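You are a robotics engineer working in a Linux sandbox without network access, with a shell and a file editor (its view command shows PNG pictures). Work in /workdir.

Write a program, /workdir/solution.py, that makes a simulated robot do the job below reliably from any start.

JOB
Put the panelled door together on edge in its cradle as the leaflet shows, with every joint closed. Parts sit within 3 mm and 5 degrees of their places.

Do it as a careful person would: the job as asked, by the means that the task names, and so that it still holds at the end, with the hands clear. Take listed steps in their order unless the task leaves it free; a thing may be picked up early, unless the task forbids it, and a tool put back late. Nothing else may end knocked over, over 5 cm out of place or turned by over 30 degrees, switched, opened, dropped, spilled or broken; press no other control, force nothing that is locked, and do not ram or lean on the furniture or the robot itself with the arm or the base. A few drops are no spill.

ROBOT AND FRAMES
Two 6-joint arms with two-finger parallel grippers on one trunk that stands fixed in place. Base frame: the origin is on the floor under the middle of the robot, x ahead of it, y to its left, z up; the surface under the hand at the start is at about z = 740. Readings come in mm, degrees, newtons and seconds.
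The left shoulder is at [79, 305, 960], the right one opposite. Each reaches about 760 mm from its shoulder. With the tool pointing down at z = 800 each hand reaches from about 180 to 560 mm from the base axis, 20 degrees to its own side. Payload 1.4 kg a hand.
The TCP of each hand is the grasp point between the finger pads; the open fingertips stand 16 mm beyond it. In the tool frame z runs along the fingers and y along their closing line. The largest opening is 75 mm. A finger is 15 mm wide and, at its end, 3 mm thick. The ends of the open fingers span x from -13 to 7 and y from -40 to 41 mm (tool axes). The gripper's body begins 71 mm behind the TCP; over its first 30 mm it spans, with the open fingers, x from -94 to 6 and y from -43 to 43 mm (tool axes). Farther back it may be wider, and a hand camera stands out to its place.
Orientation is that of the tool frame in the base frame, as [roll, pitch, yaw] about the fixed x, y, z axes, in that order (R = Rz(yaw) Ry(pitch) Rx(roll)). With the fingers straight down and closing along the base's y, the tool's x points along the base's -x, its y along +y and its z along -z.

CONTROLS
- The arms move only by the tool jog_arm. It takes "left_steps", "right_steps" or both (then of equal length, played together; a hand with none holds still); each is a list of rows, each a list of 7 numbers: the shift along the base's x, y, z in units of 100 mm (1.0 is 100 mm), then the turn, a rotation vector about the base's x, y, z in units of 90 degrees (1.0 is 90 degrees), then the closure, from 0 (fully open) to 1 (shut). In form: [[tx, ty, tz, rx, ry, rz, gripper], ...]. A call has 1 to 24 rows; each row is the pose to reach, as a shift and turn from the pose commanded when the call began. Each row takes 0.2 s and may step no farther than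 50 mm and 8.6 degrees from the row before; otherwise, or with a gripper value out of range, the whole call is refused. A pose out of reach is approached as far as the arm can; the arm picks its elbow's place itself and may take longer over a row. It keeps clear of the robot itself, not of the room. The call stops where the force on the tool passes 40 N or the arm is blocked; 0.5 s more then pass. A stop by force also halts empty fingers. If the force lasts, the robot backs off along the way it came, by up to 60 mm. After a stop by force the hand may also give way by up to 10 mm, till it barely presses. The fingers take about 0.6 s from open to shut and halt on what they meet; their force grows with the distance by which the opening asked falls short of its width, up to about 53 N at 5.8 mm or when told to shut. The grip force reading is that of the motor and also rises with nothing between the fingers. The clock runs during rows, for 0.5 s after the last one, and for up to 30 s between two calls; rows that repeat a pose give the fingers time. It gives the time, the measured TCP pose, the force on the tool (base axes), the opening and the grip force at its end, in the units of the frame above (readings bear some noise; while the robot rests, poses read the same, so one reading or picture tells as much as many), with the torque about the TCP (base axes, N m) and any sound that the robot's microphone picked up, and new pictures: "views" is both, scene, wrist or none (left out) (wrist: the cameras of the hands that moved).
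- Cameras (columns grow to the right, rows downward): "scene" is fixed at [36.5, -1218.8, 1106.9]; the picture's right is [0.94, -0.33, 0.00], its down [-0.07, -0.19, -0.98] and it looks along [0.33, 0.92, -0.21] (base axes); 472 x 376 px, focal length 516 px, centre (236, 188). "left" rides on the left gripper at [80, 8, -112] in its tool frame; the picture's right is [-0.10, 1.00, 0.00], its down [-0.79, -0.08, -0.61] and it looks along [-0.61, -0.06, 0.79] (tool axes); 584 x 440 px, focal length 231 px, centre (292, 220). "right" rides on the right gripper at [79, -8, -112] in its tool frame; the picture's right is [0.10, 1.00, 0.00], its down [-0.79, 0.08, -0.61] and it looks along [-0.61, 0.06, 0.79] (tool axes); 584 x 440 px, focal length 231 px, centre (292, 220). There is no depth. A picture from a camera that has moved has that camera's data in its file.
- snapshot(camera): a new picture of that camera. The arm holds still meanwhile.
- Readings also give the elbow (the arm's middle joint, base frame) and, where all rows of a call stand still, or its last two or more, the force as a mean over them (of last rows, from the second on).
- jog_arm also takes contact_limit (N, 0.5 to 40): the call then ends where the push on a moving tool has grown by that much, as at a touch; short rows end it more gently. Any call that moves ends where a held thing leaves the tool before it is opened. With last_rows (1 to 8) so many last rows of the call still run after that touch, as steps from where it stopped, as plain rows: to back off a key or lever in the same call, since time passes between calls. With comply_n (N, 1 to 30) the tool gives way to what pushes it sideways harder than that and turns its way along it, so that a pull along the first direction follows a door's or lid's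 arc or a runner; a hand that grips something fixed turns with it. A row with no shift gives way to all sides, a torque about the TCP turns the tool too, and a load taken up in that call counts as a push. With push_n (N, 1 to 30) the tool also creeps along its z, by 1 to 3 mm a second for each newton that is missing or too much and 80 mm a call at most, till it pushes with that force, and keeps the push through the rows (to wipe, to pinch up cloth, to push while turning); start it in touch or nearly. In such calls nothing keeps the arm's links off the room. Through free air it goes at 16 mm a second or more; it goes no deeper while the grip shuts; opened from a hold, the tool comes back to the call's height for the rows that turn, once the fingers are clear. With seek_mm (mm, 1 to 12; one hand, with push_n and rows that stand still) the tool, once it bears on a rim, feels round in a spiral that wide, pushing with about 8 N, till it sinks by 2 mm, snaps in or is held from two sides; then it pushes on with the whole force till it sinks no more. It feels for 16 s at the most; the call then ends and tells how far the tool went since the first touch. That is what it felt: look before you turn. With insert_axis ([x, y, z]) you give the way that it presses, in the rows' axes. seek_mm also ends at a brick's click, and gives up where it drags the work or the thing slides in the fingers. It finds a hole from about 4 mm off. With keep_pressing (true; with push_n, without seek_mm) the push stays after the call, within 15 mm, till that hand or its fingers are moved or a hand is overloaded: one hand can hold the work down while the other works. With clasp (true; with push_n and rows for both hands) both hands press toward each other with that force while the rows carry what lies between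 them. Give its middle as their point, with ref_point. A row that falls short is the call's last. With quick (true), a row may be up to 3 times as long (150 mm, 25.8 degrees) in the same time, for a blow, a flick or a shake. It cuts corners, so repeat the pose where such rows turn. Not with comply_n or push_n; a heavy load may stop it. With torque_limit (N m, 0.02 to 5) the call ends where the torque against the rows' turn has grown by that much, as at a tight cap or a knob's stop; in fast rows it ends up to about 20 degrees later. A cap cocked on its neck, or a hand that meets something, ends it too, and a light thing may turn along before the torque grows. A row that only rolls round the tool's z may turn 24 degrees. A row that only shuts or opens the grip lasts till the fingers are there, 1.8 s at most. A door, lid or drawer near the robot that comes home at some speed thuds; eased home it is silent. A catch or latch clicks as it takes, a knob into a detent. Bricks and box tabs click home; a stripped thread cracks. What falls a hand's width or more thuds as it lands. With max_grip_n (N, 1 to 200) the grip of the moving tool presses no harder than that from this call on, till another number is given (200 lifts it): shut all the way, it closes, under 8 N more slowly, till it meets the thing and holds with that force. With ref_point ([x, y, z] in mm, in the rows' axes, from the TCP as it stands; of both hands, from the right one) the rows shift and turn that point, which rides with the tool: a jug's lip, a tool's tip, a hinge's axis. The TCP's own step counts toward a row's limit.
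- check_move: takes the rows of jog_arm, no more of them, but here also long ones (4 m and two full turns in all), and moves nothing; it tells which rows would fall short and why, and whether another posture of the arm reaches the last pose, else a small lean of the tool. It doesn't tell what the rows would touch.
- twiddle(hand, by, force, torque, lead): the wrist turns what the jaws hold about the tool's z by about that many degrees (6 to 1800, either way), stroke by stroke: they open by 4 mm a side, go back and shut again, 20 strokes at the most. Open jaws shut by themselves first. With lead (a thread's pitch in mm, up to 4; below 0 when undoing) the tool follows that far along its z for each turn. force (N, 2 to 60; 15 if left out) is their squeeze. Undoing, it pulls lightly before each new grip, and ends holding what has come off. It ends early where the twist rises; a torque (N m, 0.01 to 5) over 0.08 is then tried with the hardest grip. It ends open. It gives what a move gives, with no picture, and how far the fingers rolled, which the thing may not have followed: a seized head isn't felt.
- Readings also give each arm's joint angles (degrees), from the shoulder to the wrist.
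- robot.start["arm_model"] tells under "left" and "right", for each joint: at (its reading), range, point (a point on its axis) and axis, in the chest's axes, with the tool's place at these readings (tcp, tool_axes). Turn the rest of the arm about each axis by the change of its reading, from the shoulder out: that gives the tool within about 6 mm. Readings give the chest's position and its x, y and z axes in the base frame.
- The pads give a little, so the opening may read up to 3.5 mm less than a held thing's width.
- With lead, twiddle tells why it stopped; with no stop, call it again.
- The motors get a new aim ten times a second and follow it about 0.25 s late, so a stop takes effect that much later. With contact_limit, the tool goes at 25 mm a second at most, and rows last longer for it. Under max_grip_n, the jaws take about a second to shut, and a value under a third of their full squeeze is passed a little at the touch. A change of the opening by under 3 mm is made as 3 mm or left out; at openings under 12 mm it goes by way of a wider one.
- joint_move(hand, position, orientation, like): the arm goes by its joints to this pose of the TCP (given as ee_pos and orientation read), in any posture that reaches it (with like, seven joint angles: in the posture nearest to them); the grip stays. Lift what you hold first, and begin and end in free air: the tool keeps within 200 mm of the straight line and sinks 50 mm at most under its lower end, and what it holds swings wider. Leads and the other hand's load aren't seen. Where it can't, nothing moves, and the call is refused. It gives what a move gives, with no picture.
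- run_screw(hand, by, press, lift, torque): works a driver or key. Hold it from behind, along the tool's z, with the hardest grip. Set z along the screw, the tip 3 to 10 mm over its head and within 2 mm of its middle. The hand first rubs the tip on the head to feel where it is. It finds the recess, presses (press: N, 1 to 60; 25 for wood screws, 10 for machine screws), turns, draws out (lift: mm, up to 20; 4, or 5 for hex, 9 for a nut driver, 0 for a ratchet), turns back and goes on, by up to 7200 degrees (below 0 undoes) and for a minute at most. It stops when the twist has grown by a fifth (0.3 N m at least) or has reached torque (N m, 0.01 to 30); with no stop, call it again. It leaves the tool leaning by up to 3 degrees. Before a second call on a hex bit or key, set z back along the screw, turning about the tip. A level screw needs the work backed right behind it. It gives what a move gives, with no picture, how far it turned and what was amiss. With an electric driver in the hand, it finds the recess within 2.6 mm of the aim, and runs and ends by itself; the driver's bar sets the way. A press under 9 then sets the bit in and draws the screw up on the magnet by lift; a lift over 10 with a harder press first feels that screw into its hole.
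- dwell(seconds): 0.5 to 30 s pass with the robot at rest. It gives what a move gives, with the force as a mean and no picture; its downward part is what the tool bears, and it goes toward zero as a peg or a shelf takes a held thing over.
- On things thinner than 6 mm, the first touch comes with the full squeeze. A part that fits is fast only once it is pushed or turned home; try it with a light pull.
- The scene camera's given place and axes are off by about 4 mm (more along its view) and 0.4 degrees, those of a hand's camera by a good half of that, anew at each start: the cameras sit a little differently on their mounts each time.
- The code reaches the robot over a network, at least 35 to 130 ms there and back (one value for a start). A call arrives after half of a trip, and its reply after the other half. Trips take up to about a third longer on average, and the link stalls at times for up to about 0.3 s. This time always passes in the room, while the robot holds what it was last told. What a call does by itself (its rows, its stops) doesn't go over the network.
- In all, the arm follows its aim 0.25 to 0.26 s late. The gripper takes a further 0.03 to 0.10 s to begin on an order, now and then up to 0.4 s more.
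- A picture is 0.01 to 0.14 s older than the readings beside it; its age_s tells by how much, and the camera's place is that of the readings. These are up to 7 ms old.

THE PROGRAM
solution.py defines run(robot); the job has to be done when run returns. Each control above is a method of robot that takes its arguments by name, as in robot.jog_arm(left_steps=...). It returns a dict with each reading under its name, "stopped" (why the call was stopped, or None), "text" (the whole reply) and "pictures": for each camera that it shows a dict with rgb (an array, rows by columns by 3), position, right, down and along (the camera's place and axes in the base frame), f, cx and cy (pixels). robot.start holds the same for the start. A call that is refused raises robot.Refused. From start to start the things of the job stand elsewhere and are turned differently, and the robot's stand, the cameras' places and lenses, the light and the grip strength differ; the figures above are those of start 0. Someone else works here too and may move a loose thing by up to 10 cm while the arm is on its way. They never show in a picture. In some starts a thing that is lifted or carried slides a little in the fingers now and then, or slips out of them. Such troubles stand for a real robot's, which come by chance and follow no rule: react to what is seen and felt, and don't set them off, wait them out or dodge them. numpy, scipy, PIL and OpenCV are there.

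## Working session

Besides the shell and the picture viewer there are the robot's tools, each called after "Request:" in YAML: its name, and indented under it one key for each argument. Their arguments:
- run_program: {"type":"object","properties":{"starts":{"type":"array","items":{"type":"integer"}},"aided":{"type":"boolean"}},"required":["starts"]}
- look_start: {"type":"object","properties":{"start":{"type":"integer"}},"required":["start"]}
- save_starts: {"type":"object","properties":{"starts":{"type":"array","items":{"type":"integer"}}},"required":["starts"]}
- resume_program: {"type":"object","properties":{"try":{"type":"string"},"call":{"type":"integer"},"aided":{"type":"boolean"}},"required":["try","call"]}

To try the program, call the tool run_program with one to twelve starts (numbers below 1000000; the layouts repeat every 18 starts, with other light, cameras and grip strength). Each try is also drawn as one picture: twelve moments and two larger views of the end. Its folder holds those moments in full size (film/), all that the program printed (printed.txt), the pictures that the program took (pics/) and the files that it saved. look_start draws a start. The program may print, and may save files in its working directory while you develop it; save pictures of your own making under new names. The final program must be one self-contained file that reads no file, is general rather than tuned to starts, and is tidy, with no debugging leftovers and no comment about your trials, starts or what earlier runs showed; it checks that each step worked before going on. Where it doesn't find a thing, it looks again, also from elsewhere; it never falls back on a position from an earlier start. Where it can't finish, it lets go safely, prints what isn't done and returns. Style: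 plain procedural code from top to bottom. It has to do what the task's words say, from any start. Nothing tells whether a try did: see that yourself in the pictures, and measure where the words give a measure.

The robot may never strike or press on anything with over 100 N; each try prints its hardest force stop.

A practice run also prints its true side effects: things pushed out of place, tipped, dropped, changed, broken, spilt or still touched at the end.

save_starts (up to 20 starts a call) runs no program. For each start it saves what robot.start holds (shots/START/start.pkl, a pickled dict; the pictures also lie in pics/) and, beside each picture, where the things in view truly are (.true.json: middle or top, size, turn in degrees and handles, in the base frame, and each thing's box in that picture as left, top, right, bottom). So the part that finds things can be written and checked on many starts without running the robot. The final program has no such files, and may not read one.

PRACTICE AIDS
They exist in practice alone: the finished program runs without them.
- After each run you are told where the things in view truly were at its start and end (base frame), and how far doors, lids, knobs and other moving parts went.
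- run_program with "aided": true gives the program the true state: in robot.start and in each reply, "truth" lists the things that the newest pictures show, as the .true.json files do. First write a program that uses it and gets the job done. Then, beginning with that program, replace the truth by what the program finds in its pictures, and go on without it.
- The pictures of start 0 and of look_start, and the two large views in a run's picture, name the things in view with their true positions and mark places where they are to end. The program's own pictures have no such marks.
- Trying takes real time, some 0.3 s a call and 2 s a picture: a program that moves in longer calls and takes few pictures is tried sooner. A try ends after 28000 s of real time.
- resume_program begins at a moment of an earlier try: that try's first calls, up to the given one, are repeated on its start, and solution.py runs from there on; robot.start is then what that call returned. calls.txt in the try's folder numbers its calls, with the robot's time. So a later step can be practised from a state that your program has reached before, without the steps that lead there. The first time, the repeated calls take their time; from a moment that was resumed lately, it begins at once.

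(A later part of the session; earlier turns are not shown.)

```bash
cd /workdir; cat src/a_kin.py src/b_see.py
```

```text
"""Puts the panelled door together in its cradle.

The hand cameras are fitted to box models of the parts. A Kalman filter turns these fits into the poses of the parts
and the errors of both arms. Grasps and paths are planned on that estimate, and the joints are mated by touch.
Lengths are in mm, angles in degrees, forces in N. A part's x is its thickness, its y runs along the door, its z up.
"""
from contextlib import suppress
from functools import cache
from itertools import islice
from types import SimpleNamespace

import cv2
import numpy as np
from scipy.sparse.csgraph import dijkstra
from scipy.spatial.transform import Rotation as Rot

HANDS = ("left", "right")
OTHER = {"left": "right", "right": "left"}
SIDE = {"left": 1.0, "right": -1.0}
Q_LOW = np.array([-148.0, -88.0, 30.0, -88.0, 2.0, -118.0])
Q_HIGH = np.array([173.0, 118.0, 175.0, 88.0, 178.0, 118.0])
EX, EY, EZ = np.eye(3)


# ---------------------------------------------------------------- poses and arm kinematics

def pose(R=None, p=(0.0, 0.0, 0.0)):
    R = np.eye(3) if R is None else R
    T = np.zeros(np.broadcast_shapes(R.shape[:-2], np.shape(p)[:-1]) + (4, 4))
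    T[..., :3, :3], T[..., :3, 3], T[..., 3, 3] = R, p, 1.0
    return T


def rot(vector):
    return cv2.Rodrigues(np.radians(np.asarray(vector, float)))[0]


def twist(e):
    return pose(rot(e[3:]), e[:3])


def turn_of(T):
    return Rot.from_matrix(T[..., :3, :3]).as_rotvec(degrees=True)


def inv(T):
    R = np.swapaxes(T[..., :3, :3], -1, -2)
    return pose(R, -(R @ T[..., :3, 3:])[..., 0])


def apply(T, points):
    points = np.asarray(points, float)
    if points.ndim == 1:
        return T[..., :3, :3] @ points + T[..., :3, 3]
    return points @ np.swapaxes(T[..., :3, :3], -1, -2) + T[..., None, :3, 3]


def shifted(T, d):
    return pose(T[..., :3, :3], T[..., :3, 3] + d)


def turned(T, vector, point):
    """The pose T turned about a point of the base frame."""
    R = rot(vector)
    return pose(R, point - R @ point) @ T


def between(A, B, s):
    return pose(rot(s * turn_of(B @ inv(A))) @ A[:3, :3], (1 - s) * A[:3, 3] + s * B[:3, 3])


def adjoint(T):
    """Maps a small motion in the frame T to the same motion about the base frame's origin."""
    R = T[:3, :3]
    return np.block([[R, np.radians(np.cross(T[:3, 3], R.T)).T], [np.zeros((3, 3)), R]])


def chain(hand, q):
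    """Points and axes of the six joints, and the tool's pose, for one posture or many."""
    s = SIDE[hand]
    q1, q2, q3, q4, q5, q6 = np.moveaxis(np.radians(q)[..., None], -2, 0)
    phi, psi, theta, swing, roll = -s * q1, q2 + q3 - np.pi / 2, q2 + q3 + q4 - np.pi / 2, s * (q5 - np.pi / 2), -s * q6
    out, n = np.cos(phi) * EX + np.sin(phi) * EY, np.cos(phi) * EY - np.sin(phi) * EX
    base = (60.0, 300.0 * s, 960.0) + 0 * out
    shoulder = base + 20 * out
    elbow = shoulder + 264 * (np.sin(q2) * out + np.cos(q2) * EZ)
    fore = elbow + (245 * np.cos(psi) + 60 * np.sin(psi)) * out + (60 * np.cos(psi) - 245 * np.sin(psi)) * EZ
    u, v = np.cos(theta) * out - np.sin(theta) * EZ, np.sin(theta) * out + np.cos(theta) * EZ
    wrist = fore + 74 * u
    z, y0 = np.cos(swing) * u + np.sin(swing) * n, np.cos(swing) * n - np.sin(swing) * u
    x, y = np.sin(roll) * y0 - np.cos(roll) * v, np.cos(roll) * y0 + np.sin(roll) * v
    return (np.stack([base, shoulder, elbow, fore, wrist, wrist], -2),
            np.stack([0 * n - s * EZ, n, n, n, s * v, -s * z], -2),
            pose(np.stack([x, y, z], -1), wrist + 166.3 * z + 44 * x))


def fk(hand, q):
    return chain(hand, q)[2]


def ik(hand, T, reach=516.0):
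    """Joint angles for tool poses (one or many), drawn in to where the wrist is within reach of the shoulder."""
    s = SIDE[hand]
    x, z = T[..., :3, 0], T[..., :3, 2]
    w = T[..., :3, 3] - 166.3 * z - 44 * x - (60.0, 300.0 * s, 960.0)
    phi = np.arctan2(w[..., 1], w[..., 0])
    c, sn = np.cos(phi), np.sin(phi)
    zr, zn = c * z[..., 0] + sn * z[..., 1], c * z[..., 1] - sn * z[..., 0]
    xr, xn = c * x[..., 0] + sn * x[..., 1], c * x[..., 1] - sn * x[..., 0]
    theta = (np.arctan2(-z[..., 2], zr) + np.pi / 2) % (2 * np.pi) - np.pi / 2
    r = np.hypot(w[..., 0], w[..., 1]) - 20 - 74 * np.cos(theta)
    h = w[..., 2] + 74 * np.sin(theta)
    d, lean = np.clip(np.hypot(r, h), 20, reach), np.arctan2(r, h)
    swing = np.arcsin(np.clip(zn, -1, 1))
    q2 = lean - np.arccos((d * d + 264 ** 2 - 245 ** 2 - 60 ** 2) / (2 * 264 * d))
    psi = np.arctan2(264 * np.cos(q2) - d * np.cos(lean), d * np.sin(lean) - 264 * np.sin(q2)) + np.arctan2(60, 245)
    xu = xr * np.cos(theta) - x[..., 2] * np.sin(theta)
    xv = xr * np.sin(theta) + x[..., 2] * np.cos(theta)
    roll = np.arctan2(np.cos(swing) * xn - np.sin(swing) * xu, -xv)
    return np.degrees(np.stack([-s * phi, q2, psi - q2 + np.pi / 2, theta - psi, np.pi / 2 + s * swing, -s * roll], -1))


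def leeway(q):
    """Degrees left to the nearest joint limit; negative for postures that the arm can't take."""
    return np.minimum(q - Q_LOW, Q_HIGH - q).min(-1)


def jacobian(hand, q, point):
    """Shift of a point that rides on the tool, and the turn, per degree of each joint."""
    points, axes, _ = chain(hand, q)
    return np.swapaxes(np.concatenate([np.radians(np.cross(axes, point[..., None, :] - points)), axes], -1), -1, -2)


def gravity(hand, q):
    """Torque (N m) that the arm's weight puts on each joint."""
    points, axes, T = chain(hand, q)
    middles = [(points[..., k, :] + points[..., min(k + 1, 5), :]) / 2 for k in range(1, 5)] + [apply(T, (-35, 0, -90))]
    torque = 0.0
    for k, (mass, middle) in enumerate(zip((1.47, 0.98, 0.47, 0.4, 0.8), middles)):
        lever = middle[..., None, :] - points
        torque += 0.00981 * mass * (lever[..., 0] * axes[..., 1] - lever[..., 1] * axes[..., 0]) * (np.arange(6) < k + 2)
    return torque


def read_pose(reading, hand):
    R = Rot.from_euler("xyz", reading[hand + "_orientation"], degrees=True).as_matrix()
    return pose(R, reading[hand + "_ee_pos"])


def tool(p, yaw=0.0, tilt=0.0, roll=0.0):
    """Tool pose: fingers down, tilted forward, headed by yaw and rolled about the fingers."""
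    return pose(rot(yaw * EZ) @ rot((180 - tilt) * EY) @ rot(roll * EZ), p)


# ---------------------------------------------------------------- edges of box models in a picture

GAMMA = 2.2


def blocks(boxes, stuff="robot"):
    """A body made of boxes (x0, x1, y0, y1, z0, z1)."""
    boxes = np.array(boxes, float).reshape(-1, 3, 2)
    return {"low": boxes.min(-1), "high": boxes.max(-1), "stuff": stuff}


def solid(boxes, stuff, rims=(), blunt=np.inf, edged=True):
    """A body with points along its boxes' edges and along further rims, none farther than blunt from z = 0."""
    model = blocks(boxes, stuff)
    lines = [(np.array(a, float), np.array(b, float), False) for a, b in rims]
    for low, high in zip(model["low"], model["high"]) if edged else ():
        for k in range(3):
            for a, b in ((low, low), (low, high), (high, low), (high, high)):
                corner = np.where(np.arange(3) == (k + 1) % 3, a, b)
                lines.append((np.where(np.arange(3) == k, low, corner), np.where(np.arange(3) == k, high, corner), True))
    found = []
    for start, end, boxed in lines:
        length = np.linalg.norm(end - start)
        t = (end - start) / length
        s = np.arange(0.5, length, 1.0)
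        P = start + s[:, None] * t
        keep = np.abs(P[:, 2]) < blunt
        if boxed:
            u, v = np.roll(t, 1) * 0.02, np.roll(t, 2) * 0.02
            Q = P[:, None, None] + np.array([u + v, u - v, v - u, -u - v])[:, None]
            keep &= np.all((Q > model["low"]) & (Q < model["high"]), -1).any(-1).sum(-1) % 2 == 1
        found.append((P[keep], np.tile(t, (keep.sum(), 1)), np.minimum(s, length - s)[keep]))
    model["points"], model["tangents"], model["room"] = (np.concatenate(a) for a in zip(*found))
    return model


def gripper_mask(hand, opening, shape):
    """Where a hand's camera sees its own gripper."""
    s = np.clip(opening / 75.0, 0, 1)
    outlines = [([(291, 187), (292, 210), (290, 335), (245, 335), (221, 299), (228, 279), (279, 213)],
                 [(230, 192), (236, 210), (235, 335), (187, 350), (123, 305), (135, 287), (215, 215)]),
                ([(292, 187), (304, 212), (350, 270), (366, 316), (345, 360), (303, 300), (291, 200)],
                 [(357, 182), (377, 206), (452, 259), (488, 307), (440, 364), (367, 300), (353, 195)]),
                ([(188, 305), (360, 298), (360, 340), (180, 340)], [(300, 300), (480, 290), (440, 340), (300, 340)]),
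                ([(187, 335), (428, 326), (438, 386), (383, 441), (224, 441), (186, 398), (173, 378)],) * 2]
    mask = np.zeros(shape[:2], np.uint8)
    for shut, wide in outlines:
        cv2.fillPoly(mask, [np.round((1 - s) * np.array(shut) + s * np.array(wide)).astype(np.int32)], 1)
    mask = cv2.dilate(mask, cv2.getStructuringElement(cv2.MORPH_ELLIPSE, (19, 19)))
    return (mask if hand == "left" else mask[:, ::-1]) > 0


def camera_pose(picture):
    u, _, vt = np.linalg.svd(np.array([picture["right"], picture["down"], picture["along"]]).T)
    return pose(u @ vt, picture["position"])


def project(view, X):
    return view["f"] * X[..., :2] / np.maximum(X[..., 2:], 1.0) + view["centre"]


def cast(scene, rays):
    """Depth, index of the thing and face normal where rays from the camera first meet the scene."""
    depth, thing, normal = np.full(len(rays), np.inf), np.full(len(rays), -1), np.zeros((len(rays), 3))
    for k, (model, T) in enumerate(scene):
        origin = -T[:3, :3].T @ T[:3, 3]
        d = 1.0 / (rays @ T[:3, :3] + 1e-12)[:, None]
        a, b = (model["low"] - origin) * d, (model["high"] - origin) * d
        near = np.minimum(a, b)
        enter = near.max(-1)
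        enter[(enter > np.maximum(a, b).min(-1)) | (enter < 0)] = np.inf
        box = enter.argmin(1)
        first = enter[np.arange(len(rays)), box]
        hit = np.flatnonzero(first < depth)
        depth[hit], thing[hit] = first[hit], k
        normal[hit] = T[:3, :3].T[near[hit, box[hit]].argmax(-1)]
    return depth, thing, normal


def visible_edges(view, scene, wanted, spacing=5.0):
    """Points on the edges that should show. The scene lists (model, pose in the camera's frame)."""
    height, width = view["mask"].shape
    found = []
    for k in wanted:
        model, T = scene[k]
        X, t = apply(T, model["points"]), model["tangents"] @ T[:3, :3].T
        uv = project(view, X)
        step = project(view, X + t) - uv
        speed = np.linalg.norm(step, axis=1) + 1e-9
        i = np.flatnonzero((X[:, 2] > 15) & np.all((uv > 4) & (uv < (width - 5, height - 5)), 1)
                           & (model["room"] * speed > 1.5))
        i = i[~view["mask"][uv[i, 1].astype(int), uv[i, 0].astype(int)]]
        i = i[np.diff(np.floor(np.cumsum(speed[i]) / spacing), prepend=-1) > 0]
        found.append((np.full(len(i), k), i, X[i], uv[i], step[i] / speed[i, None]))
    thing, index, X, uv, along = (np.concatenate(a) for a in zip(*found))
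    across = np.c_[-along[:, 1], along[:, 0]]
    pixels = np.vstack([uv, uv - 1.2 * across, uv + 1.2 * across])
    depth, hit, normal = cast(scene, np.c_[(pixels - view["centre"]) / view["f"], np.ones(len(pixels))])
    depth, hit, normal = depth.reshape(3, -1), hit.reshape(3, -1), normal.reshape(3, -1, 3)
    stuff = np.array([m["stuff"] for m, _ in scene] + [""])[hit]
    alike = (stuff[1] == stuff[2]) & (np.abs((normal[1] * normal[2]).sum(1)) > 0.9)
    rim = np.abs(depth[1] - X[:, 2]) + np.abs(depth[2] - X[:, 2]) < 0.1 * X[:, 2]
    keep = (depth[0] > X[:, 2] - 0.7) & ((hit[1] == thing) | (hit[2] == thing)) & (~alike | rim)
    keep &= (stuff[1] != "robot") & (stuff[2] != "robot")
    outward = (stuff[2] == "table").astype(float) - (stuff[1] == "table")
    edges = {"thing": thing, "index": index, "X": X, "uv": uv, "across": across, "outward": outward}
    return {key: value[keep] for key, value in edges.items()}


def edge_profiles(view, edges, reach):
    """How much of an edge the picture shows at each half pixel across the expected edges."""
    s = np.arange(-reach - 0.5, reach + 0.51, 0.5)
    across = edges["across"]
    along = np.c_[across[:, 1], -across[:, 0]]
    grid = (edges["uv"][:, None] + s[:, None] * across[:, None]).astype(np.float32)
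    strips = [cv2.remap(view["light"], grid + np.float32(a * along[:, None]), None, cv2.INTER_CUBIC,
                        borderMode=cv2.BORDER_REPLICATE) for a in (-1.6, 0.0, 1.6)]
    light = sum(strips) / 3
    colour = 255 * np.maximum(light, 0) ** (1 / GAMMA)
    gradient = np.linalg.norm(light[:, 2:] - light[:, :-2], axis=-1)
    contrast = np.linalg.norm(colour[:, 4:] - colour[:, :-4], axis=-1) / (1.2 + colour[:, 2:-2].mean(-1) / 55)
    redness = (colour[..., 0] - colour[..., 1]) / (colour.sum(-1) + 40)
    redness = np.pad(redness, ((0, 0), (3, 3)), "edge")
    drop = (redness[:, :-8] - redness[:, 8:]) * edges["outward"][:, None]
    trust = np.where(edges["outward"][:, None] != 0, np.clip(0.6 + 14 * drop, 0.05, 1.2), 0.8)
    hidden = cv2.remap(view["mask"].astype(np.uint8), grid[:, 1:-1].copy(), None, cv2.INTER_NEAREST,
                       borderMode=cv2.BORDER_CONSTANT, borderValue=1) > 0
    left, middle, right = gradient[:, :-2], gradient[:, 1:-1], gradient[:, 2:]
    peak = (middle > left) & (middle >= right) & (contrast > 3) & ~hidden[:, 1:-1]
    peak &= middle > 0.3 * cv2.dilate(gradient, np.ones((1, 9), np.uint8))[:, 1:-1]
    place = s[2:-2] + 0.25 * (left - right) / np.minimum(left - 2 * middle + right, -1e-9) * peak
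    strength = peak * trust[:, 1:-1] * contrast ** 2 / (contrast ** 2 + 100)
    return place, strength


def nearest_edges(place, strength, blur):
    """For each expected offset, the offset of the likeliest edge and how well it fits."""
    rows = np.arange(len(place))[:, None]
    top = np.argsort(-strength, 1)[:, :8]
    at, weight = place[rows, top], strength[rows, top]
    s = (np.arange(place.shape[1]) - (place.shape[1] - 1) / 2) * 0.5
    fit = weight[:, None] / (1 + ((at[:, None] - s[:, None]) / blur) ** 2) ** 2
    best = fit.argmax(-1)
    return at[rows, best], fit.max(-1)


def edge_jacobian(view, edges):
    """Pixels across each edge per mm of shift and per degree of turn about the camera, in its axes."""
    X, n = edges["X"], edges["across"]
    g = np.c_[n, -(n * X[:, :2]).sum(1) / X[:, 2]] * (view["f"] / X[:, 2:])
    return np.c_[g, np.radians(np.cross(X, g))]


def align(place, strength, J, known, tries, reach):
    """The best change of unit-variance parameters, now at known, for edges that move by J per unit of them."""
    rows = np.arange(len(J))
    spread = np.percentile(np.linalg.norm(J, axis=1), 80)
    E = np.random.default_rng(0).normal(size=(tries, J.shape[1])) * min(1.1, reach / 2.5 / spread)
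    E[0] = 0
    for blur in [b for b in (6.0, 3.0) if b < reach / 2] + [1.6, 0.9]:
        at, fit = nearest_edges(place, strength, blur)
        for _ in range(4):
            cell = np.round(2 * E @ J.T + (place.shape[1] - 1) / 2).astype(int)
            inside = (cell >= 0) & (cell < place.shape[1])
            cell = np.clip(cell, 0, place.shape[1] - 1)
            target, quality = at[rows, cell], fit[rows, cell] * inside
            weight = quality / (0.7 * blur) ** 2
            score = quality.sum(1) - 0.5 * ((E + known) ** 2).sum(1)
            H = (J.T * weight[:, None]) @ J + np.eye(J.shape[1])
            E = np.linalg.solve(H, ((weight * target) @ J - known)[..., None])[..., 0]
        order = np.argsort(-score)
        result = E[order[0]], H[order[0]], quality[order[0]]
        E = E[order[:max(1, len(E) // 2)]]
    return result


def sample(view, image, X):
    """An image's values at points of the camera's frame, and whether the camera sees there."""
    uv = project(view, X).astype(np.float32).reshape(-1, X.shape[-2], 2)
    values = cv2.remap(image, uv, None, cv2.INTER_LINEAR)
    hidden = cv2.remap(view["mask"].astype(np.uint8), uv, None, cv2.INTER_NEAREST, borderValue=1)
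    return values.reshape(X.shape[:-1] + image.shape[2:]), (hidden.reshape(X.shape[:-1]) == 0) & (X[..., 2] > 10)
```

```bash
cd /workdir; cat src/c_world.py src/d_move.py
```

```text
# ---------------------------------------------------------------- the things, and what is known of them and the arms

TABLE = 740.0
STAND = (-150, 155, -460, 460, 600, 865)
BOTH = (1, -1)
STILE_RIMS = np.array([((x * half, s * y0, 18), (x * half, s * y1, 18)) for x in BOTH for s in BOTH
                       for half, y0, y1 in ((4.2, 0, 8.5), (3.3, 8.5, 112), (4.2, 112, 132))]
                      + [((-4.2, s * 132, 18), (4.2, s * 132, 18)) for s in BOTH])
PANEL_RIMS = [rim for x in BOTH for s in BOTH for rim in (((x * 3, s * 50, -73.7), (x * 3, s * 50, 73.7)),
                                                          ((x * 1.7, -50, s * 75), (x * 1.7, 50, s * 75)))]
MODELS = {
    "cradle": solid([(-40, 40, -170, 170, 0, 12)] + [(-26, 26, s * 140.5, s * 156, 12, 34) for s in BOTH]
                    + [(x * 10.5, x * 26, s * 96, s * 140.5, 12, 34) for x in BOTH for s in BOTH], "beech"),
    "bottom stile": solid([(-10, 10, -140, 140, -18, 18)], "ash", STILE_RIMS),
    "top stile": solid([(-10, 10, -140, 140, -18, 18)], "ash", -STILE_RIMS),
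    "rail": solid([(-10, 10, -18, 18, -69, 69)] + [(-4, 4, -10, 10, s * 69, s * 87) for s in BOTH], "ash",
                  [((x * 3.3, -18, -69), (x * 3.3, -18, 69)) for x in BOTH], 85),
    "muntin": solid([(-10, 10, -16, 16, -69, 69)] + [(-4, 4, -8.5, 8.5, s * 69, s * 87) for s in BOTH], "ash",
                    [((x * 3.3, s * 16, -69), (x * 3.3, s * 16, 69)) for x in BOTH for s in BOTH], 85),
    "panel": solid([(-3, 3, -50, 50, -73.7, 73.7), (-1.7, 1.7, -50, 50, -75, 75), (-5.5, 5.5, -35, 35, -58, 58)], "walnut",
                   PANEL_RIMS, edged=False),
    "holder": solid([(-48, 48, -65, 65, 0, 25)], "beech"),
    "leaflet": solid([(0, 1, -210, 210, 0, 305)], "paper"),
}
KINDS = {name: name.removeprefix("first ").removeprefix("second ") for name in (
    "cradle", "bottom stile", "top stile", "first rail", "second rail", "muntin", "holder", "first panel",
    "second panel", "leaflet")}
STILES = ("bottom stile", "top stile")
RAILS = ("first rail", "second rail")
STICKS = RAILS + ("muntin",)
PANELS = ("first panel", "second panel")
SLOTS = {panel: pose(None, (x, 0, 83)) for panel, x in zip(PANELS, (-26, 26))}
GRIP_WIDTH = {"bottom stile": 20, "top stile": 20, "rail": 36, "muntin": 32, "panel": 11}

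# Each arm's errors: joint offsets, backlash, scatter from move to move, bending per N m, its foot, its camera.
OFFSET, PLAY, WOBBLE, BENDING, FOOT, MOUNT = (slice(6 * k, 6 * k + 6) for k in range(6))
ARM_MEAN = np.r_[np.zeros(6), -0.15, -0.04, 0, 0, -0.1, -0.1, np.zeros(6), 0, 0.02, 0, 0.3, 0.2, 0, np.zeros(12)]
ARM_SIGMA = np.r_[[1.8] * 6, [0.08] * 6, 0.06, 0.07, 0.07, 0.1, 0.1, 0.1, 0, 0.05, 0.05, 0.25, 0.25, 0,
                  3, 3, 3, 1.0, 1.0, 0, 2, 2, 3, 0.25, 0.25, 0.25]
ARM_AT = {"left": np.arange(36), "right": np.arange(36, 72)}
THING_AT = {name: np.arange(6) + 72 + 6 * k for k, name in enumerate(KINDS)}
STATES = 72 + 6 * len(KINDS)
STIFFNESS = np.radians([80.0, 80.0, 80.0, 10.0, 10.0, 10.0])
FRICTION = np.array([0.35, 1.0, 0.95, 0.8, 0.7, 0.75])


def new_state(robot):
    S = SimpleNamespace(robot=robot, things={}, arms={}, missing=set(KINDS), in_holder=set(PANELS), done=[], looks=0,
                        unsure=set(), fallen=set(), hints=[], lenience=0.0, failures=[], holder_turn=0.0, left_end=400.0,
                        front=900.0, x=np.zeros(STATES), P=np.zeros((STATES, STATES)))
    for hand in HANDS:
        at = ARM_AT[hand]
        S.x[at], S.P[at, at] = ARM_MEAN, ARM_SIGMA ** 2
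        q, picture = ik(hand, read_pose(robot.start, hand)), robot.start["pictures"][hand]
        lens = {"f": picture["f"], "centre": np.array([picture["cx"], picture["cy"]]) - 0.5, "shape": np.shape(picture["rgb"])}
        S.arms[hand] = SimpleNamespace(q=q, aim=q, side=np.zeros(6), lash=np.zeros(6), sag=np.zeros(6), adrift=False,
                                       friction=FRICTION.copy(), closure=0.0, width=robot.start[hand + "_width"], holds=None,
                                       mount=inv(fk(hand, q)) @ camera_pose(picture), lens=lens)
    return S


def fork(S):
    """A copy of the state to try something on."""
    return SimpleNamespace(**{**vars(S), "things": dict(S.things), "x": S.x.copy(), "P": S.P.copy()})


def note_posture(S, hand, q):
    arm, at = S.arms[hand], ARM_AT[hand][WOBBLE]
    if np.abs(q - arm.q).max() > 0.25:
        S.x[at] = S.P[at] = S.P[:, at] = 0
        S.P[at, at] = ARM_SIGMA[WOBBLE] ** 2
    arm.lash = np.where(np.abs(q - arm.q) > 2, arm.side, np.clip(arm.lash + (q - arm.q) / 0.16, -1, 1))
    arm.q = q


def take_readings(S, reply):
    for hand, arm in S.arms.items():
        note_posture(S, hand, ik(hand, read_pose(reply, hand)))
        arm.width = reply[hand + "_width"]


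def foot_pose(S, hand):
    foot = pose(None, (60.0, 300.0 * SIDE[hand], 900.0))
    return foot @ twist(S.x[ARM_AT[hand]][FOOT]) @ inv(foot), foot


def bent(S, hand, q):
    """True joint angles for these readings."""
    errors = S.x[ARM_AT[hand]]
    return q + errors[OFFSET] + errors[BENDING] * gravity(hand, q)


def solve(S, hand, T):
    """The joint readings at which the tool truly has these poses."""
    true = ik(hand, inv(foot_pose(S, hand)[0]) @ T)
    return 2 * true - bent(S, hand, true)


def strain(S, hand):
    """Torque (N m) with which each joint presses on the work."""
    arm = S.arms[hand]
    beyond = arm.aim - arm.q - arm.sag
    return STIFFNESS * (beyond - np.clip(beyond, -1.3 * FRICTION, 1.3 * FRICTION))


def hand_state(S, hand):
    """The tool's true pose, and how it moves with each error."""
    arm, at = S.arms[hand], ARM_AT[hand]
    errors = S.x[at]
    load = gravity(hand, arm.q) - strain(S, hand)
    q = arm.q + errors[OFFSET] + errors[PLAY] * arm.lash + errors[WOBBLE] + errors[BENDING] * load
    base, foot = foot_pose(S, hand)
    J = adjoint(base) @ jacobian(hand, q, np.zeros(3))
    rows = np.zeros((6, STATES))
    rows[:, at[:30]] = np.hstack([J, J * arm.lash, J, J * load, adjoint(foot)])
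    return base @ fk(hand, q), rows


def thing_state(S, name):
    thing = S.things[name]
    T, rows = hand_state(S, thing.hand) if thing.hand else (pose(), np.zeros((6, STATES)))
    T = T @ thing.T @ twist(S.x[THING_AT[name]])
    rows[:, THING_AT[name]] = adjoint(T)
    return T, rows


def camera_state(S, view):
    T, rows = hand_state(S, view["hand"])
    at = ARM_AT[view["hand"]][MOUNT]
    T = T @ S.arms[view["hand"]].mount @ twist(S.x[at])
    rows[:, at] = adjoint(T)
    return T, rows


def hand_pose(S, hand):
    return hand_state(S, hand)[0]


def where(S, name):
    return thing_state(S, name)[0]


def grip_of(S, name):
    """The pose of the tool that holds a part, in the part's frame."""
    return inv(where(S, name)) @ hand_pose(S, S.things[name].hand)


def width_in(kind, G):
    """How wide a part is between the fingers in these grasps. A panel is held by its raised field."""
    return np.abs(G[..., :3, 1]).round() @ (2 * MODELS[kind]["high"][-1 if kind == "panel" else 0])


def loosen(S, name, sigma, frame=None):
    """Allows for an unknown shift and turn of a thing, in the given frame or in base axes about its middle."""
    T = where(S, name)
    A = adjoint(inv(T) @ (pose(None, T[:3, 3]) if frame is None else frame)) * sigma
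    S.P[np.ix_(THING_AT[name], THING_AT[name])] += A @ A.T


def define(S, name, T, sigma, rows=0.0, hand=None, frame=None):
    """Gives a thing a pose whose error follows the rows, and is otherwise as large as sigma."""
    carrier, carried = hand_state(S, hand) if hand else (pose(), np.zeros((6, STATES)))
    F = np.eye(STATES)
    F[THING_AT[name]] = adjoint(inv(T)) @ (rows - carried)
    S.P, S.x[THING_AT[name]] = F @ S.P @ F.T, 0
    S.things[name] = SimpleNamespace(T=inv(carrier) @ T, hand=hand)
    loosen(S, name, sigma, frame)


def gripper_body(width):
    steps = ((-13, 6, 9, 16), (-19, 9, 1, 9), (-27, 12, -8, 1), (-38, 15, -18, -8), (-52, 18, -29, -18),
             (-72, 22, -42, -29), (-94, 28, -71, -42))
    boxes = [(x, 7, s * width / 2, s * (width / 2 + y), z0, z1) for x, y, z0, z1 in steps for s in BOTH]
    return blocks(boxes + [(-94, 8, -48, 48, -101, -61), (-79, -9, -36, 36, -200, -101), (-9, 105, -24, 24, -141, -106)])


def arm_bodies(S, hand, q=None):
    """An arm as boxes: gripper, wrist, forearm and upper arm."""
    points, axes, T = chain(hand, bent(S, hand, S.arms[hand].q if q is None else q))
    base = foot_pose(S, hand)[0]
    bodies = [(gripper_body(S.arms[hand].width), base @ T)]
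    for k in (3, 2, 1):
        along = points[k + 1] - points[k]
        length = np.linalg.norm(along)
        R = np.array([along / length, axes[1], np.cross(along / length, axes[1])]).T
        bodies.append((blocks([(-35, length + 35, -45, 45, -40, 103 if k == 3 else 40)]), base @ pose(R, points[k])))
    return bodies


def scene_from(S, view, C):
    """The known things, then the other arm and the room, in the frame of the camera at C."""
    bodies = [(MODELS[KINDS[name]], where(S, name)) for name in S.things] + view["fellow"]
    room = [(blocks([STAND]), pose()), (blocks([(100, 860, -650, 900, 700, TABLE - 3)], "table"), pose())]
    return [(model, inv(C) @ T) for model, T in bodies + room]


def fit(S, view, names, limit=40):
    """Fits the named things to a picture. Gives the new x and P, and each thing's count and quality of edges."""
    start, order = S.x, list(S.things)
    values, vectors = np.linalg.eigh(S.P)
    root, e = vectors * np.sqrt(np.maximum(values, 0)), np.zeros(STATES)
    result = start, S.P, {}
    for step in range(5):
        C, camera_rows = camera_state(S, view)
        edges = visible_edges(view, scene_from(S, view, C), [order.index(name) for name in names], 5.0 if step else 7.0)
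        if len(edges["uv"]) < 10:
            break
        pixels, A = edge_jacobian(view, edges) @ adjoint(inv(C)), np.zeros((len(edges["uv"]), STATES))
        for name in names:
            own = edges["thing"] == order.index(name)
            A[own] = pixels[own] @ ((thing_state(S, name)[1] - camera_rows) @ root)
        values, vectors = np.linalg.eigh(A.T @ A)
        V = vectors[:, -max(1, (values > 0.02).sum()):]
        reach = int(np.clip(3 * np.percentile(np.linalg.norm(A, axis=1), 80), 4, (limit, 8, 4, 4, 4)[step]))
        change, H, quality = align(*edge_profiles(view, edges, reach), A @ V, e @ V, 1 if reach == 4 else reach ** 2 // 6, reach)
        e = V @ (e @ V + change)
        S.x = start + root @ e
        gain = root @ V
        seen = {name: quality[edges["thing"] == order.index(name)] for name in names}
        result = (S.x, S.P - gain @ (np.eye(len(H)) - np.linalg.inv(H)) @ gain.T,
                  {name: (len(q), q.mean()) for name, q in seen.items() if len(q)})
        if step and np.abs(A @ V @ change).max() < 0.7:
            break
    S.x = start
    return result


# ---------------------------------------------------------------- keeping clear of things, and moving

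FIXTURES = blocks([(100, 1100, -1100, 1100, 600, TABLE), STAND, (-45, 45, -45, 45, 865, 1700)]
                  + [(15, 105, s * 255, s * 345, 865, 1000) for s in BOTH])
LEAFLET_PROP = blocks([(1, 140, -210, 210, 0, 200)])
JOINT_WEIGHT = np.array([1.0, 1.0, 0.8, 0.6, 0.5, 0.3])
FINGERTIPS = np.array([-3.0, 0, 16])
UNREACHED = "can't reach there"


class Trouble(Exception):
    """A step that didn't work out."""


class NoWay(Trouble):
    """A place that a hand can't get to."""


@cache
def hand_balls(width):
    """Balls (x, y, z, radius) that make up a gripper with this opening."""
    balls = [(x, y, -76, 15) for x in (-80, -55, -30, -6) for y in (-30, 0, 30)]
    balls += [(-44, 0, -105, 42), (-44, 0, -135, 36), (-44, 0, -166, 48), (88, 0, -123, 24), (50, 0, -123, 10)]
    for z in np.linspace(14, -68, 8):
        far = np.interp(z, (-58, 14), (-91, -11))
        for x in np.linspace(far, 5, int((5 - far) / 15) + 2):
            balls += [(x, s * (width / 2 + y), z, 2) for s in BOTH for y in (2, np.interp(z, (-58, 14), (25, 3)))]
    return np.array(balls, float)


def part_balls(name, T):
    model = MODELS[KINDS[name]]
    sizes = np.ceil((model["high"][0] - model["low"][0]) / 14).astype(int) + 1
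    grid = np.meshgrid(*map(np.linspace, model["low"][0], model["high"][0], np.where(sizes > 3, sizes, 2)))
    tips = np.vstack([model["low"], model["high"]])
    points = apply(T, np.vstack([np.stack(grid, -1).reshape(-1, 3), tips]))
    return np.c_[points, np.zeros(len(points))]


def as_boxes(bodies):
    frames = np.concatenate([inv(T @ pose(None, (m["low"] + m["high"]) / 2)) for m, T in bodies])
    return frames.astype(np.float32), np.concatenate([(m["high"] - m["low"]) / 2 for m, _ in bodies]).astype(np.float32)


def bulk(S, names):
    """The bodies of the room and of these things."""
    return ([(FIXTURES, pose())] + [(MODELS[KINDS[name]], where(S, name)) for name in names]
            + [(LEAFLET_PROP, where(S, name)) for name in names if name == "leaflet"])


def obstacles(S, hand=None, skip=None, extra=()):
    """Boxes to keep clear of: the room, the things, and with a wide berth a hand's fellow and further arm bodies."""
    names = [name for name in S.things if name != skip and S.things[name].hand in (None, OTHER.get(hand))]
    arms = [({"low": model["low"] - 28, "high": model["high"] + 28}, T)
            for model, T in list(extra) + (arm_bodies(S, OTHER[hand]) if hand else [])]
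    unknown = 160 if "holder" not in S.things else 55 if S.missing & S.fallen else 0
    beyond = blocks([(100, 1100, S.left_end, 1200, 600, TABLE + 115), (220, 1100, -1100, 1100, 600, TABLE + unknown)])
    return as_boxes(bulk(S, names) + [(beyond, pose())] + arms)


def box_distances(boxes, points):
    frames, halves = boxes
    local = (points.astype(np.float32) @ frames[:, :3, :3].reshape(-1, 3).T).reshape(points.shape[:-1] + (-1, 3))
    out = np.abs(local + frames[:, :3, 3]) - halves
    x, y, z = np.moveaxis(np.maximum(out, 0), -1, 0)
    return np.sqrt(x * x + y * y + z * z) + np.minimum(np.maximum(np.maximum(out[..., 0], out[..., 1]), out[..., 2]), 0)


def gap(balls, T, boxes):
    return (box_distances(boxes, apply(T, balls[:, :3])).min(-1) - balls[:, 3]).min(-1)


def clearance(S, hand, Q, balls, boxes):
    """How near the arm, with these balls on its tool, comes to the boxes in each posture."""
    points, axes, T = chain(hand, bent(S, hand, np.atleast_2d(Q)))
    upper, fore = (points[:, k, None] + np.linspace(0, 1, 5)[:, None] * (points[:, k + 1] - points[:, k])[:, None] for k in (1, 2))
    hand_points = apply(T, balls[:, :3])
    motor = points[:, 4:5] + SIDE[hand] * np.array([[42], [72]]) * axes[:, 4:5]
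    centres = apply(foot_pose(S, hand)[0], np.concatenate([hand_points, upper[:, 2:4], fore, motor], 1))
    radii = np.r_[balls[:, 3], 40, 40, 55, 45, 45, 45, 52, 42, 49]
    near = box_distances(boxes, centres[:, np.r_[0:len(balls):7, -9:0]]).min((0, 1)) < 170
    near[0] = True
    own = np.linalg.norm(hand_points[:, :, None] - upper[:, None], axis=-1).min(-1) - balls[:, 3] - 40
    return np.minimum((box_distances((boxes[0][near], boxes[1][near]), centres).min(-1) - radii).min(-1), own.min(-1))


def carried_balls(S, hand):
    arm = S.arms[hand]
    if arm.holds is None:
        return hand_balls(round(arm.width))
    return np.vstack([hand_balls(round(arm.width)), part_balls(arm.holds, inv(hand_pose(S, hand)) @ where(S, arm.holds))])


def steps_between(hand, a, b, shift, turn):
    """Postures on the joints' straight way from a to b, which move the tool by no more than shift and turn each."""
    T = fk(hand, np.linspace(a, b, 13))
    step = max(np.linalg.norm(np.diff(T[:, :3, 3], axis=0), axis=1).max() / shift,
               np.linalg.norm(turn_of(T[1:] @ inv(T[:-1])), axis=1).max() / turn)
    return np.linspace(a, b, int(12 * step) + 2)[1:]


def way_out(S, hand, q):
    """Postures on the roomiest straight way from a narrow place to free air."""
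    balls, boxes, T = carried_balls(S, hand), obstacles(S, hand), fk(hand, bent(S, hand, q))
    ways = []
    for direction in np.stack(np.meshgrid((-1, -0.3, 0, 0.3, 1), (-1, -0.3, 0, 0.3, 1), (0.01, 1)), -1).reshape(-1, 3):
        Q = solve(S, hand, shifted(T, np.arange(0, 200, 8)[:, None] * direction / np.linalg.norm(direction)))
        rooms = np.where(leeway(Q) > 0, clearance(S, hand, Q, balls, boxes), -99)
        ways += [(rooms[:n].min() + min(rooms[n - 1], 28) / 5 - n / 50, [q, *Q[1:n]]) for n in range(1, len(Q))]
    return max(ways, key=lambda way: way[0])[1]


def route(S, hand, start, goal, margin):
    """Postures that lead from the start to the goal through free air, if there are any."""
    balls, boxes = carried_balls(S, hand), obstacles(S, hand)
    ends = np.array([start, goal])
    room = clearance(S, hand, ends, balls, boxes)

    def free(a, b):
        Q = steps_between(hand, a, b, 16, 4)
        away = np.linalg.norm((Q[:, None] - ends) * JOINT_WEIGHT, axis=-1)
        return np.all(clearance(S, hand, Q, balls, boxes) > np.minimum(room - 2 + margin ** 2 / 480 * away, margin).min(1))

    if free(start, goal):
        return [goal]
    rng = np.random.default_rng(margin)
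    moves = [(-back, 0, up) for back in (0, 60, 120) for up in (0, 40, 90, 150, 220)][1:]
    lifted = [solve(S, hand, shifted(T, np.array(moves))) for T in fk(hand, bent(S, hand, ends))]
    spread = start + rng.random((240, 1)) * (goal - start) + rng.normal(size=(240, 6)) * 22 * rng.random((240, 1)) ** 0.5
    nodes = np.vstack(lifted + [spread])
    nodes = nodes[leeway(nodes) > 3]
    nodes = np.vstack([ends, nodes[np.concatenate([clearance(S, hand, Q, balls, boxes) for Q in np.array_split(nodes, 8)]) > margin + 4]])
    cost = np.linalg.norm((nodes[:, None] - nodes) * JOINT_WEIGHT, axis=-1) ** 1.1 + 8
    checked = set()
    for _ in range(250):
        length, after = dijkstra(cost, indices=1, return_predecessors=True)
        if length[0] > 1e5:
            break
        path = [0]
        while path[-1] != 1:
            path.append(after[path[-1]])
        blocked = next(((a, b) for a, b in zip(path, path[1:])
                        if (a, b) not in checked and not (free(nodes[a], nodes[b]) and not checked.add((a, b)))), None)
        if blocked is None:
            return list(nodes[path[1:]])
        cost[blocked] = cost[blocked[::-1]] = 1e6
    return []


def lose(S, name):
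    """Notes that a part has fallen to somewhere below."""
    define(S, name, pose(None, (*where(S, name)[:2, 3], TABLE - 200)), 1.0)
    S.missing, S.fallen = S.missing | {name}, S.fallen | {name}


def notice_drop(S):
    """Gives a part up for lost if the fingers that held it have shut."""
    for hand, arm in S.arms.items():
        name = arm.holds
        if name and arm.width < width_in(KINDS[name], grip_of(S, name)) - 8:
            arm.holds = None
            lose(S, name)
            raise Trouble(f"the {name} has slipped out of the {hand} hand")


def send(S, hand, aims):
    """Plays joint aims as rows of tool poses, unless one is out of reach. Tells why the hand stopped, if it did."""
    arm = S.arms[hand]
    aims = np.clip(aims, Q_LOW + 0.3, Q_HIGH - 0.3)
    Q = np.vstack([steps_between(hand, a, b, 45, 7.8) for a, b in zip([arm.aim, *aims], aims)])
    for some in np.array_split(Q, (len(Q) + 23) // 24):
        A, T = fk(hand, arm.aim), fk(hand, some)
        rows = np.c_[(T[:, :3, 3] - A[:3, 3]) / 100, turn_of(T @ inv(A)) / 90, np.full(len(T), arm.closure)]
        steps = {hand + "_steps": rows.tolist()}
        if np.abs(rows[:, :6]).max() > 1e-4 and "would fall short" in S.robot.check_move(**steps)["text"]:
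            return UNREACHED
        reply = S.robot.jog_arm(**steps)
        arm.aim = some[-1]
        take_readings(S, reply)
        for each in S.arms.values() if reply["stopped"] else [arm] * ("out of reach" in reply["text"]):
            each.aim, each.adrift = each.q, True
        notice_drop(S)
        if "leant on" in reply["text"]:
            raise Trouble(f"the {hand} arm has touched something")
        if reply["stopped"]:
            return "was stopped"
    return None


def lead(S, hand, Q):
    """Aims that carry the joints through these postures against their friction."""
    arm = S.arms[hand]
    last, aims = arm.q, []
    friction = arm.friction * np.interp(np.abs(Q - arm.q).max(0), (1, 3), (0.75, 1))
    for q in Q:
        moves = np.abs(q - last) > 0.1
        arm.side, last = np.where(moves, np.sign(q - last), arm.side), np.where(moves, q, last)
        aims.append(q + arm.sag + arm.side * friction)
    return np.array(aims)


def move(S, hand, Q):
    """Goes through postures in free air, and learns how far the joints stay behind."""
    arm = S.arms[hand]
    far = np.abs(Q[-1] - arm.q) > 2
    stopped = send(S, hand, lead(S, hand, np.array([*Q, Q[-1], Q[-1]])))
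    if stopped:
        raise (NoWay if stopped == UNREACHED else Trouble)(f"the {hand} hand {stopped}")
    behind = np.clip(Q[-1] - arm.q, -1.5, 1.5)
    arm.sag = np.clip(arm.sag + np.where(far, 0.6, 0.35) * behind, -2.5, 2.5)
    arm.friction = np.clip(arm.friction + 0.12 * far * arm.side * behind, 0.7 * FRICTION, 1.4 * FRICTION)


def travel(S, hand, goal):
    """Takes a free way to a posture."""
    if leeway(goal) <= 0:
        raise NoWay(f"the {hand} hand {UNREACHED}")
    Q, out, back = [S.arms[hand].q], [], []
    way = route(S, hand, Q[0], goal, 24)
    if not way:
        out, back = way_out(S, hand, Q[0]), way_out(S, hand, goal)[::-1]
        way = route(S, hand, out[-1], back[0], 24) or route(S, hand, out[-1], back[0], 12)
    if not way:
        raise NoWay(f"there is no free way for the {hand} hand")
    for q in out[1:] + way + back[1:]:
        Q += [*steps_between(hand, Q[-1], q, 32, 6.5), q]
    move(S, hand, Q[1:])


def postures(S, hand, poses):
    """Readings for these true tool poses, exact near the present one and never at full stretch."""
    Q = solve(S, hand, np.array([hand_pose(S, hand), *poses]))
    Q = ik(hand, fk(hand, Q[1:] + S.arms[hand].q - Q[0]), 510)
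    if leeway(Q).min() < -5:
        raise NoWay(f"the {hand} hand {UNREACHED}")
    return Q


def line(A, B, step):
    """Poses on the straight way from A to B, about step mm apart."""
    length = np.linalg.norm(B[:3, 3] - A[:3, 3]) + 3 * np.linalg.norm(turn_of(B @ inv(A)))
    return [between(A, B, s) for s in np.linspace(0, 1, int(length / step) + 2)[1:]]


def glide(S, hand, T, step=8.0):
    move(S, hand, postures(S, hand, line(hand_pose(S, hand), T, step)))


def settle(S, hand, T, within=1.2, point=(0, 0, 0)):
    """Glides to a pose, and corrects till a point of the tool's frame is near to its place."""
    for k in range(5):
        now = hand_pose(S, hand)
        if np.linalg.norm(apply(now, point) - apply(T, point)) < within + k / 2 and np.linalg.norm(turn_of(now @ inv(T))) < 1 + k / 4:
            return
        glide(S, hand, T)
    if np.linalg.norm(apply(hand_pose(S, hand), point) - apply(T, point)) > 7:
        raise Trouble(f"something is in the way of the {hand} hand")


def springs(S, hand, point):
    """How far each joint gives per N at a point that rides on the tool, and how far the point gives."""
    J = jacobian(hand, S.arms[hand].q, point)[:3]
    give = np.degrees(J) / 1000 / STIFFNESS
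    return give, give @ J.T


def bear(S, hand, poses, force, point):
    """Leads a hand through poses while it pushes with a force at a point, or with as much of it as is in reach."""
    aims = lead(S, hand, postures(S, hand, poses))
    for share in (1, 0.8, 0.6, 0.4, 0):
        if send(S, hand, aims + share * np.asarray(force, float) @ springs(S, hand, point)[0]) != UNREACHED:
            return
    raise NoWay(f"the {hand} hand {UNREACHED}")


def set_fingers(S, hand, opening):
    arm = S.arms[hand]
    arm.closure = float(np.clip(1 - opening / 75, 0, 1))
    return send(S, hand, [arm.aim] * 3)
```

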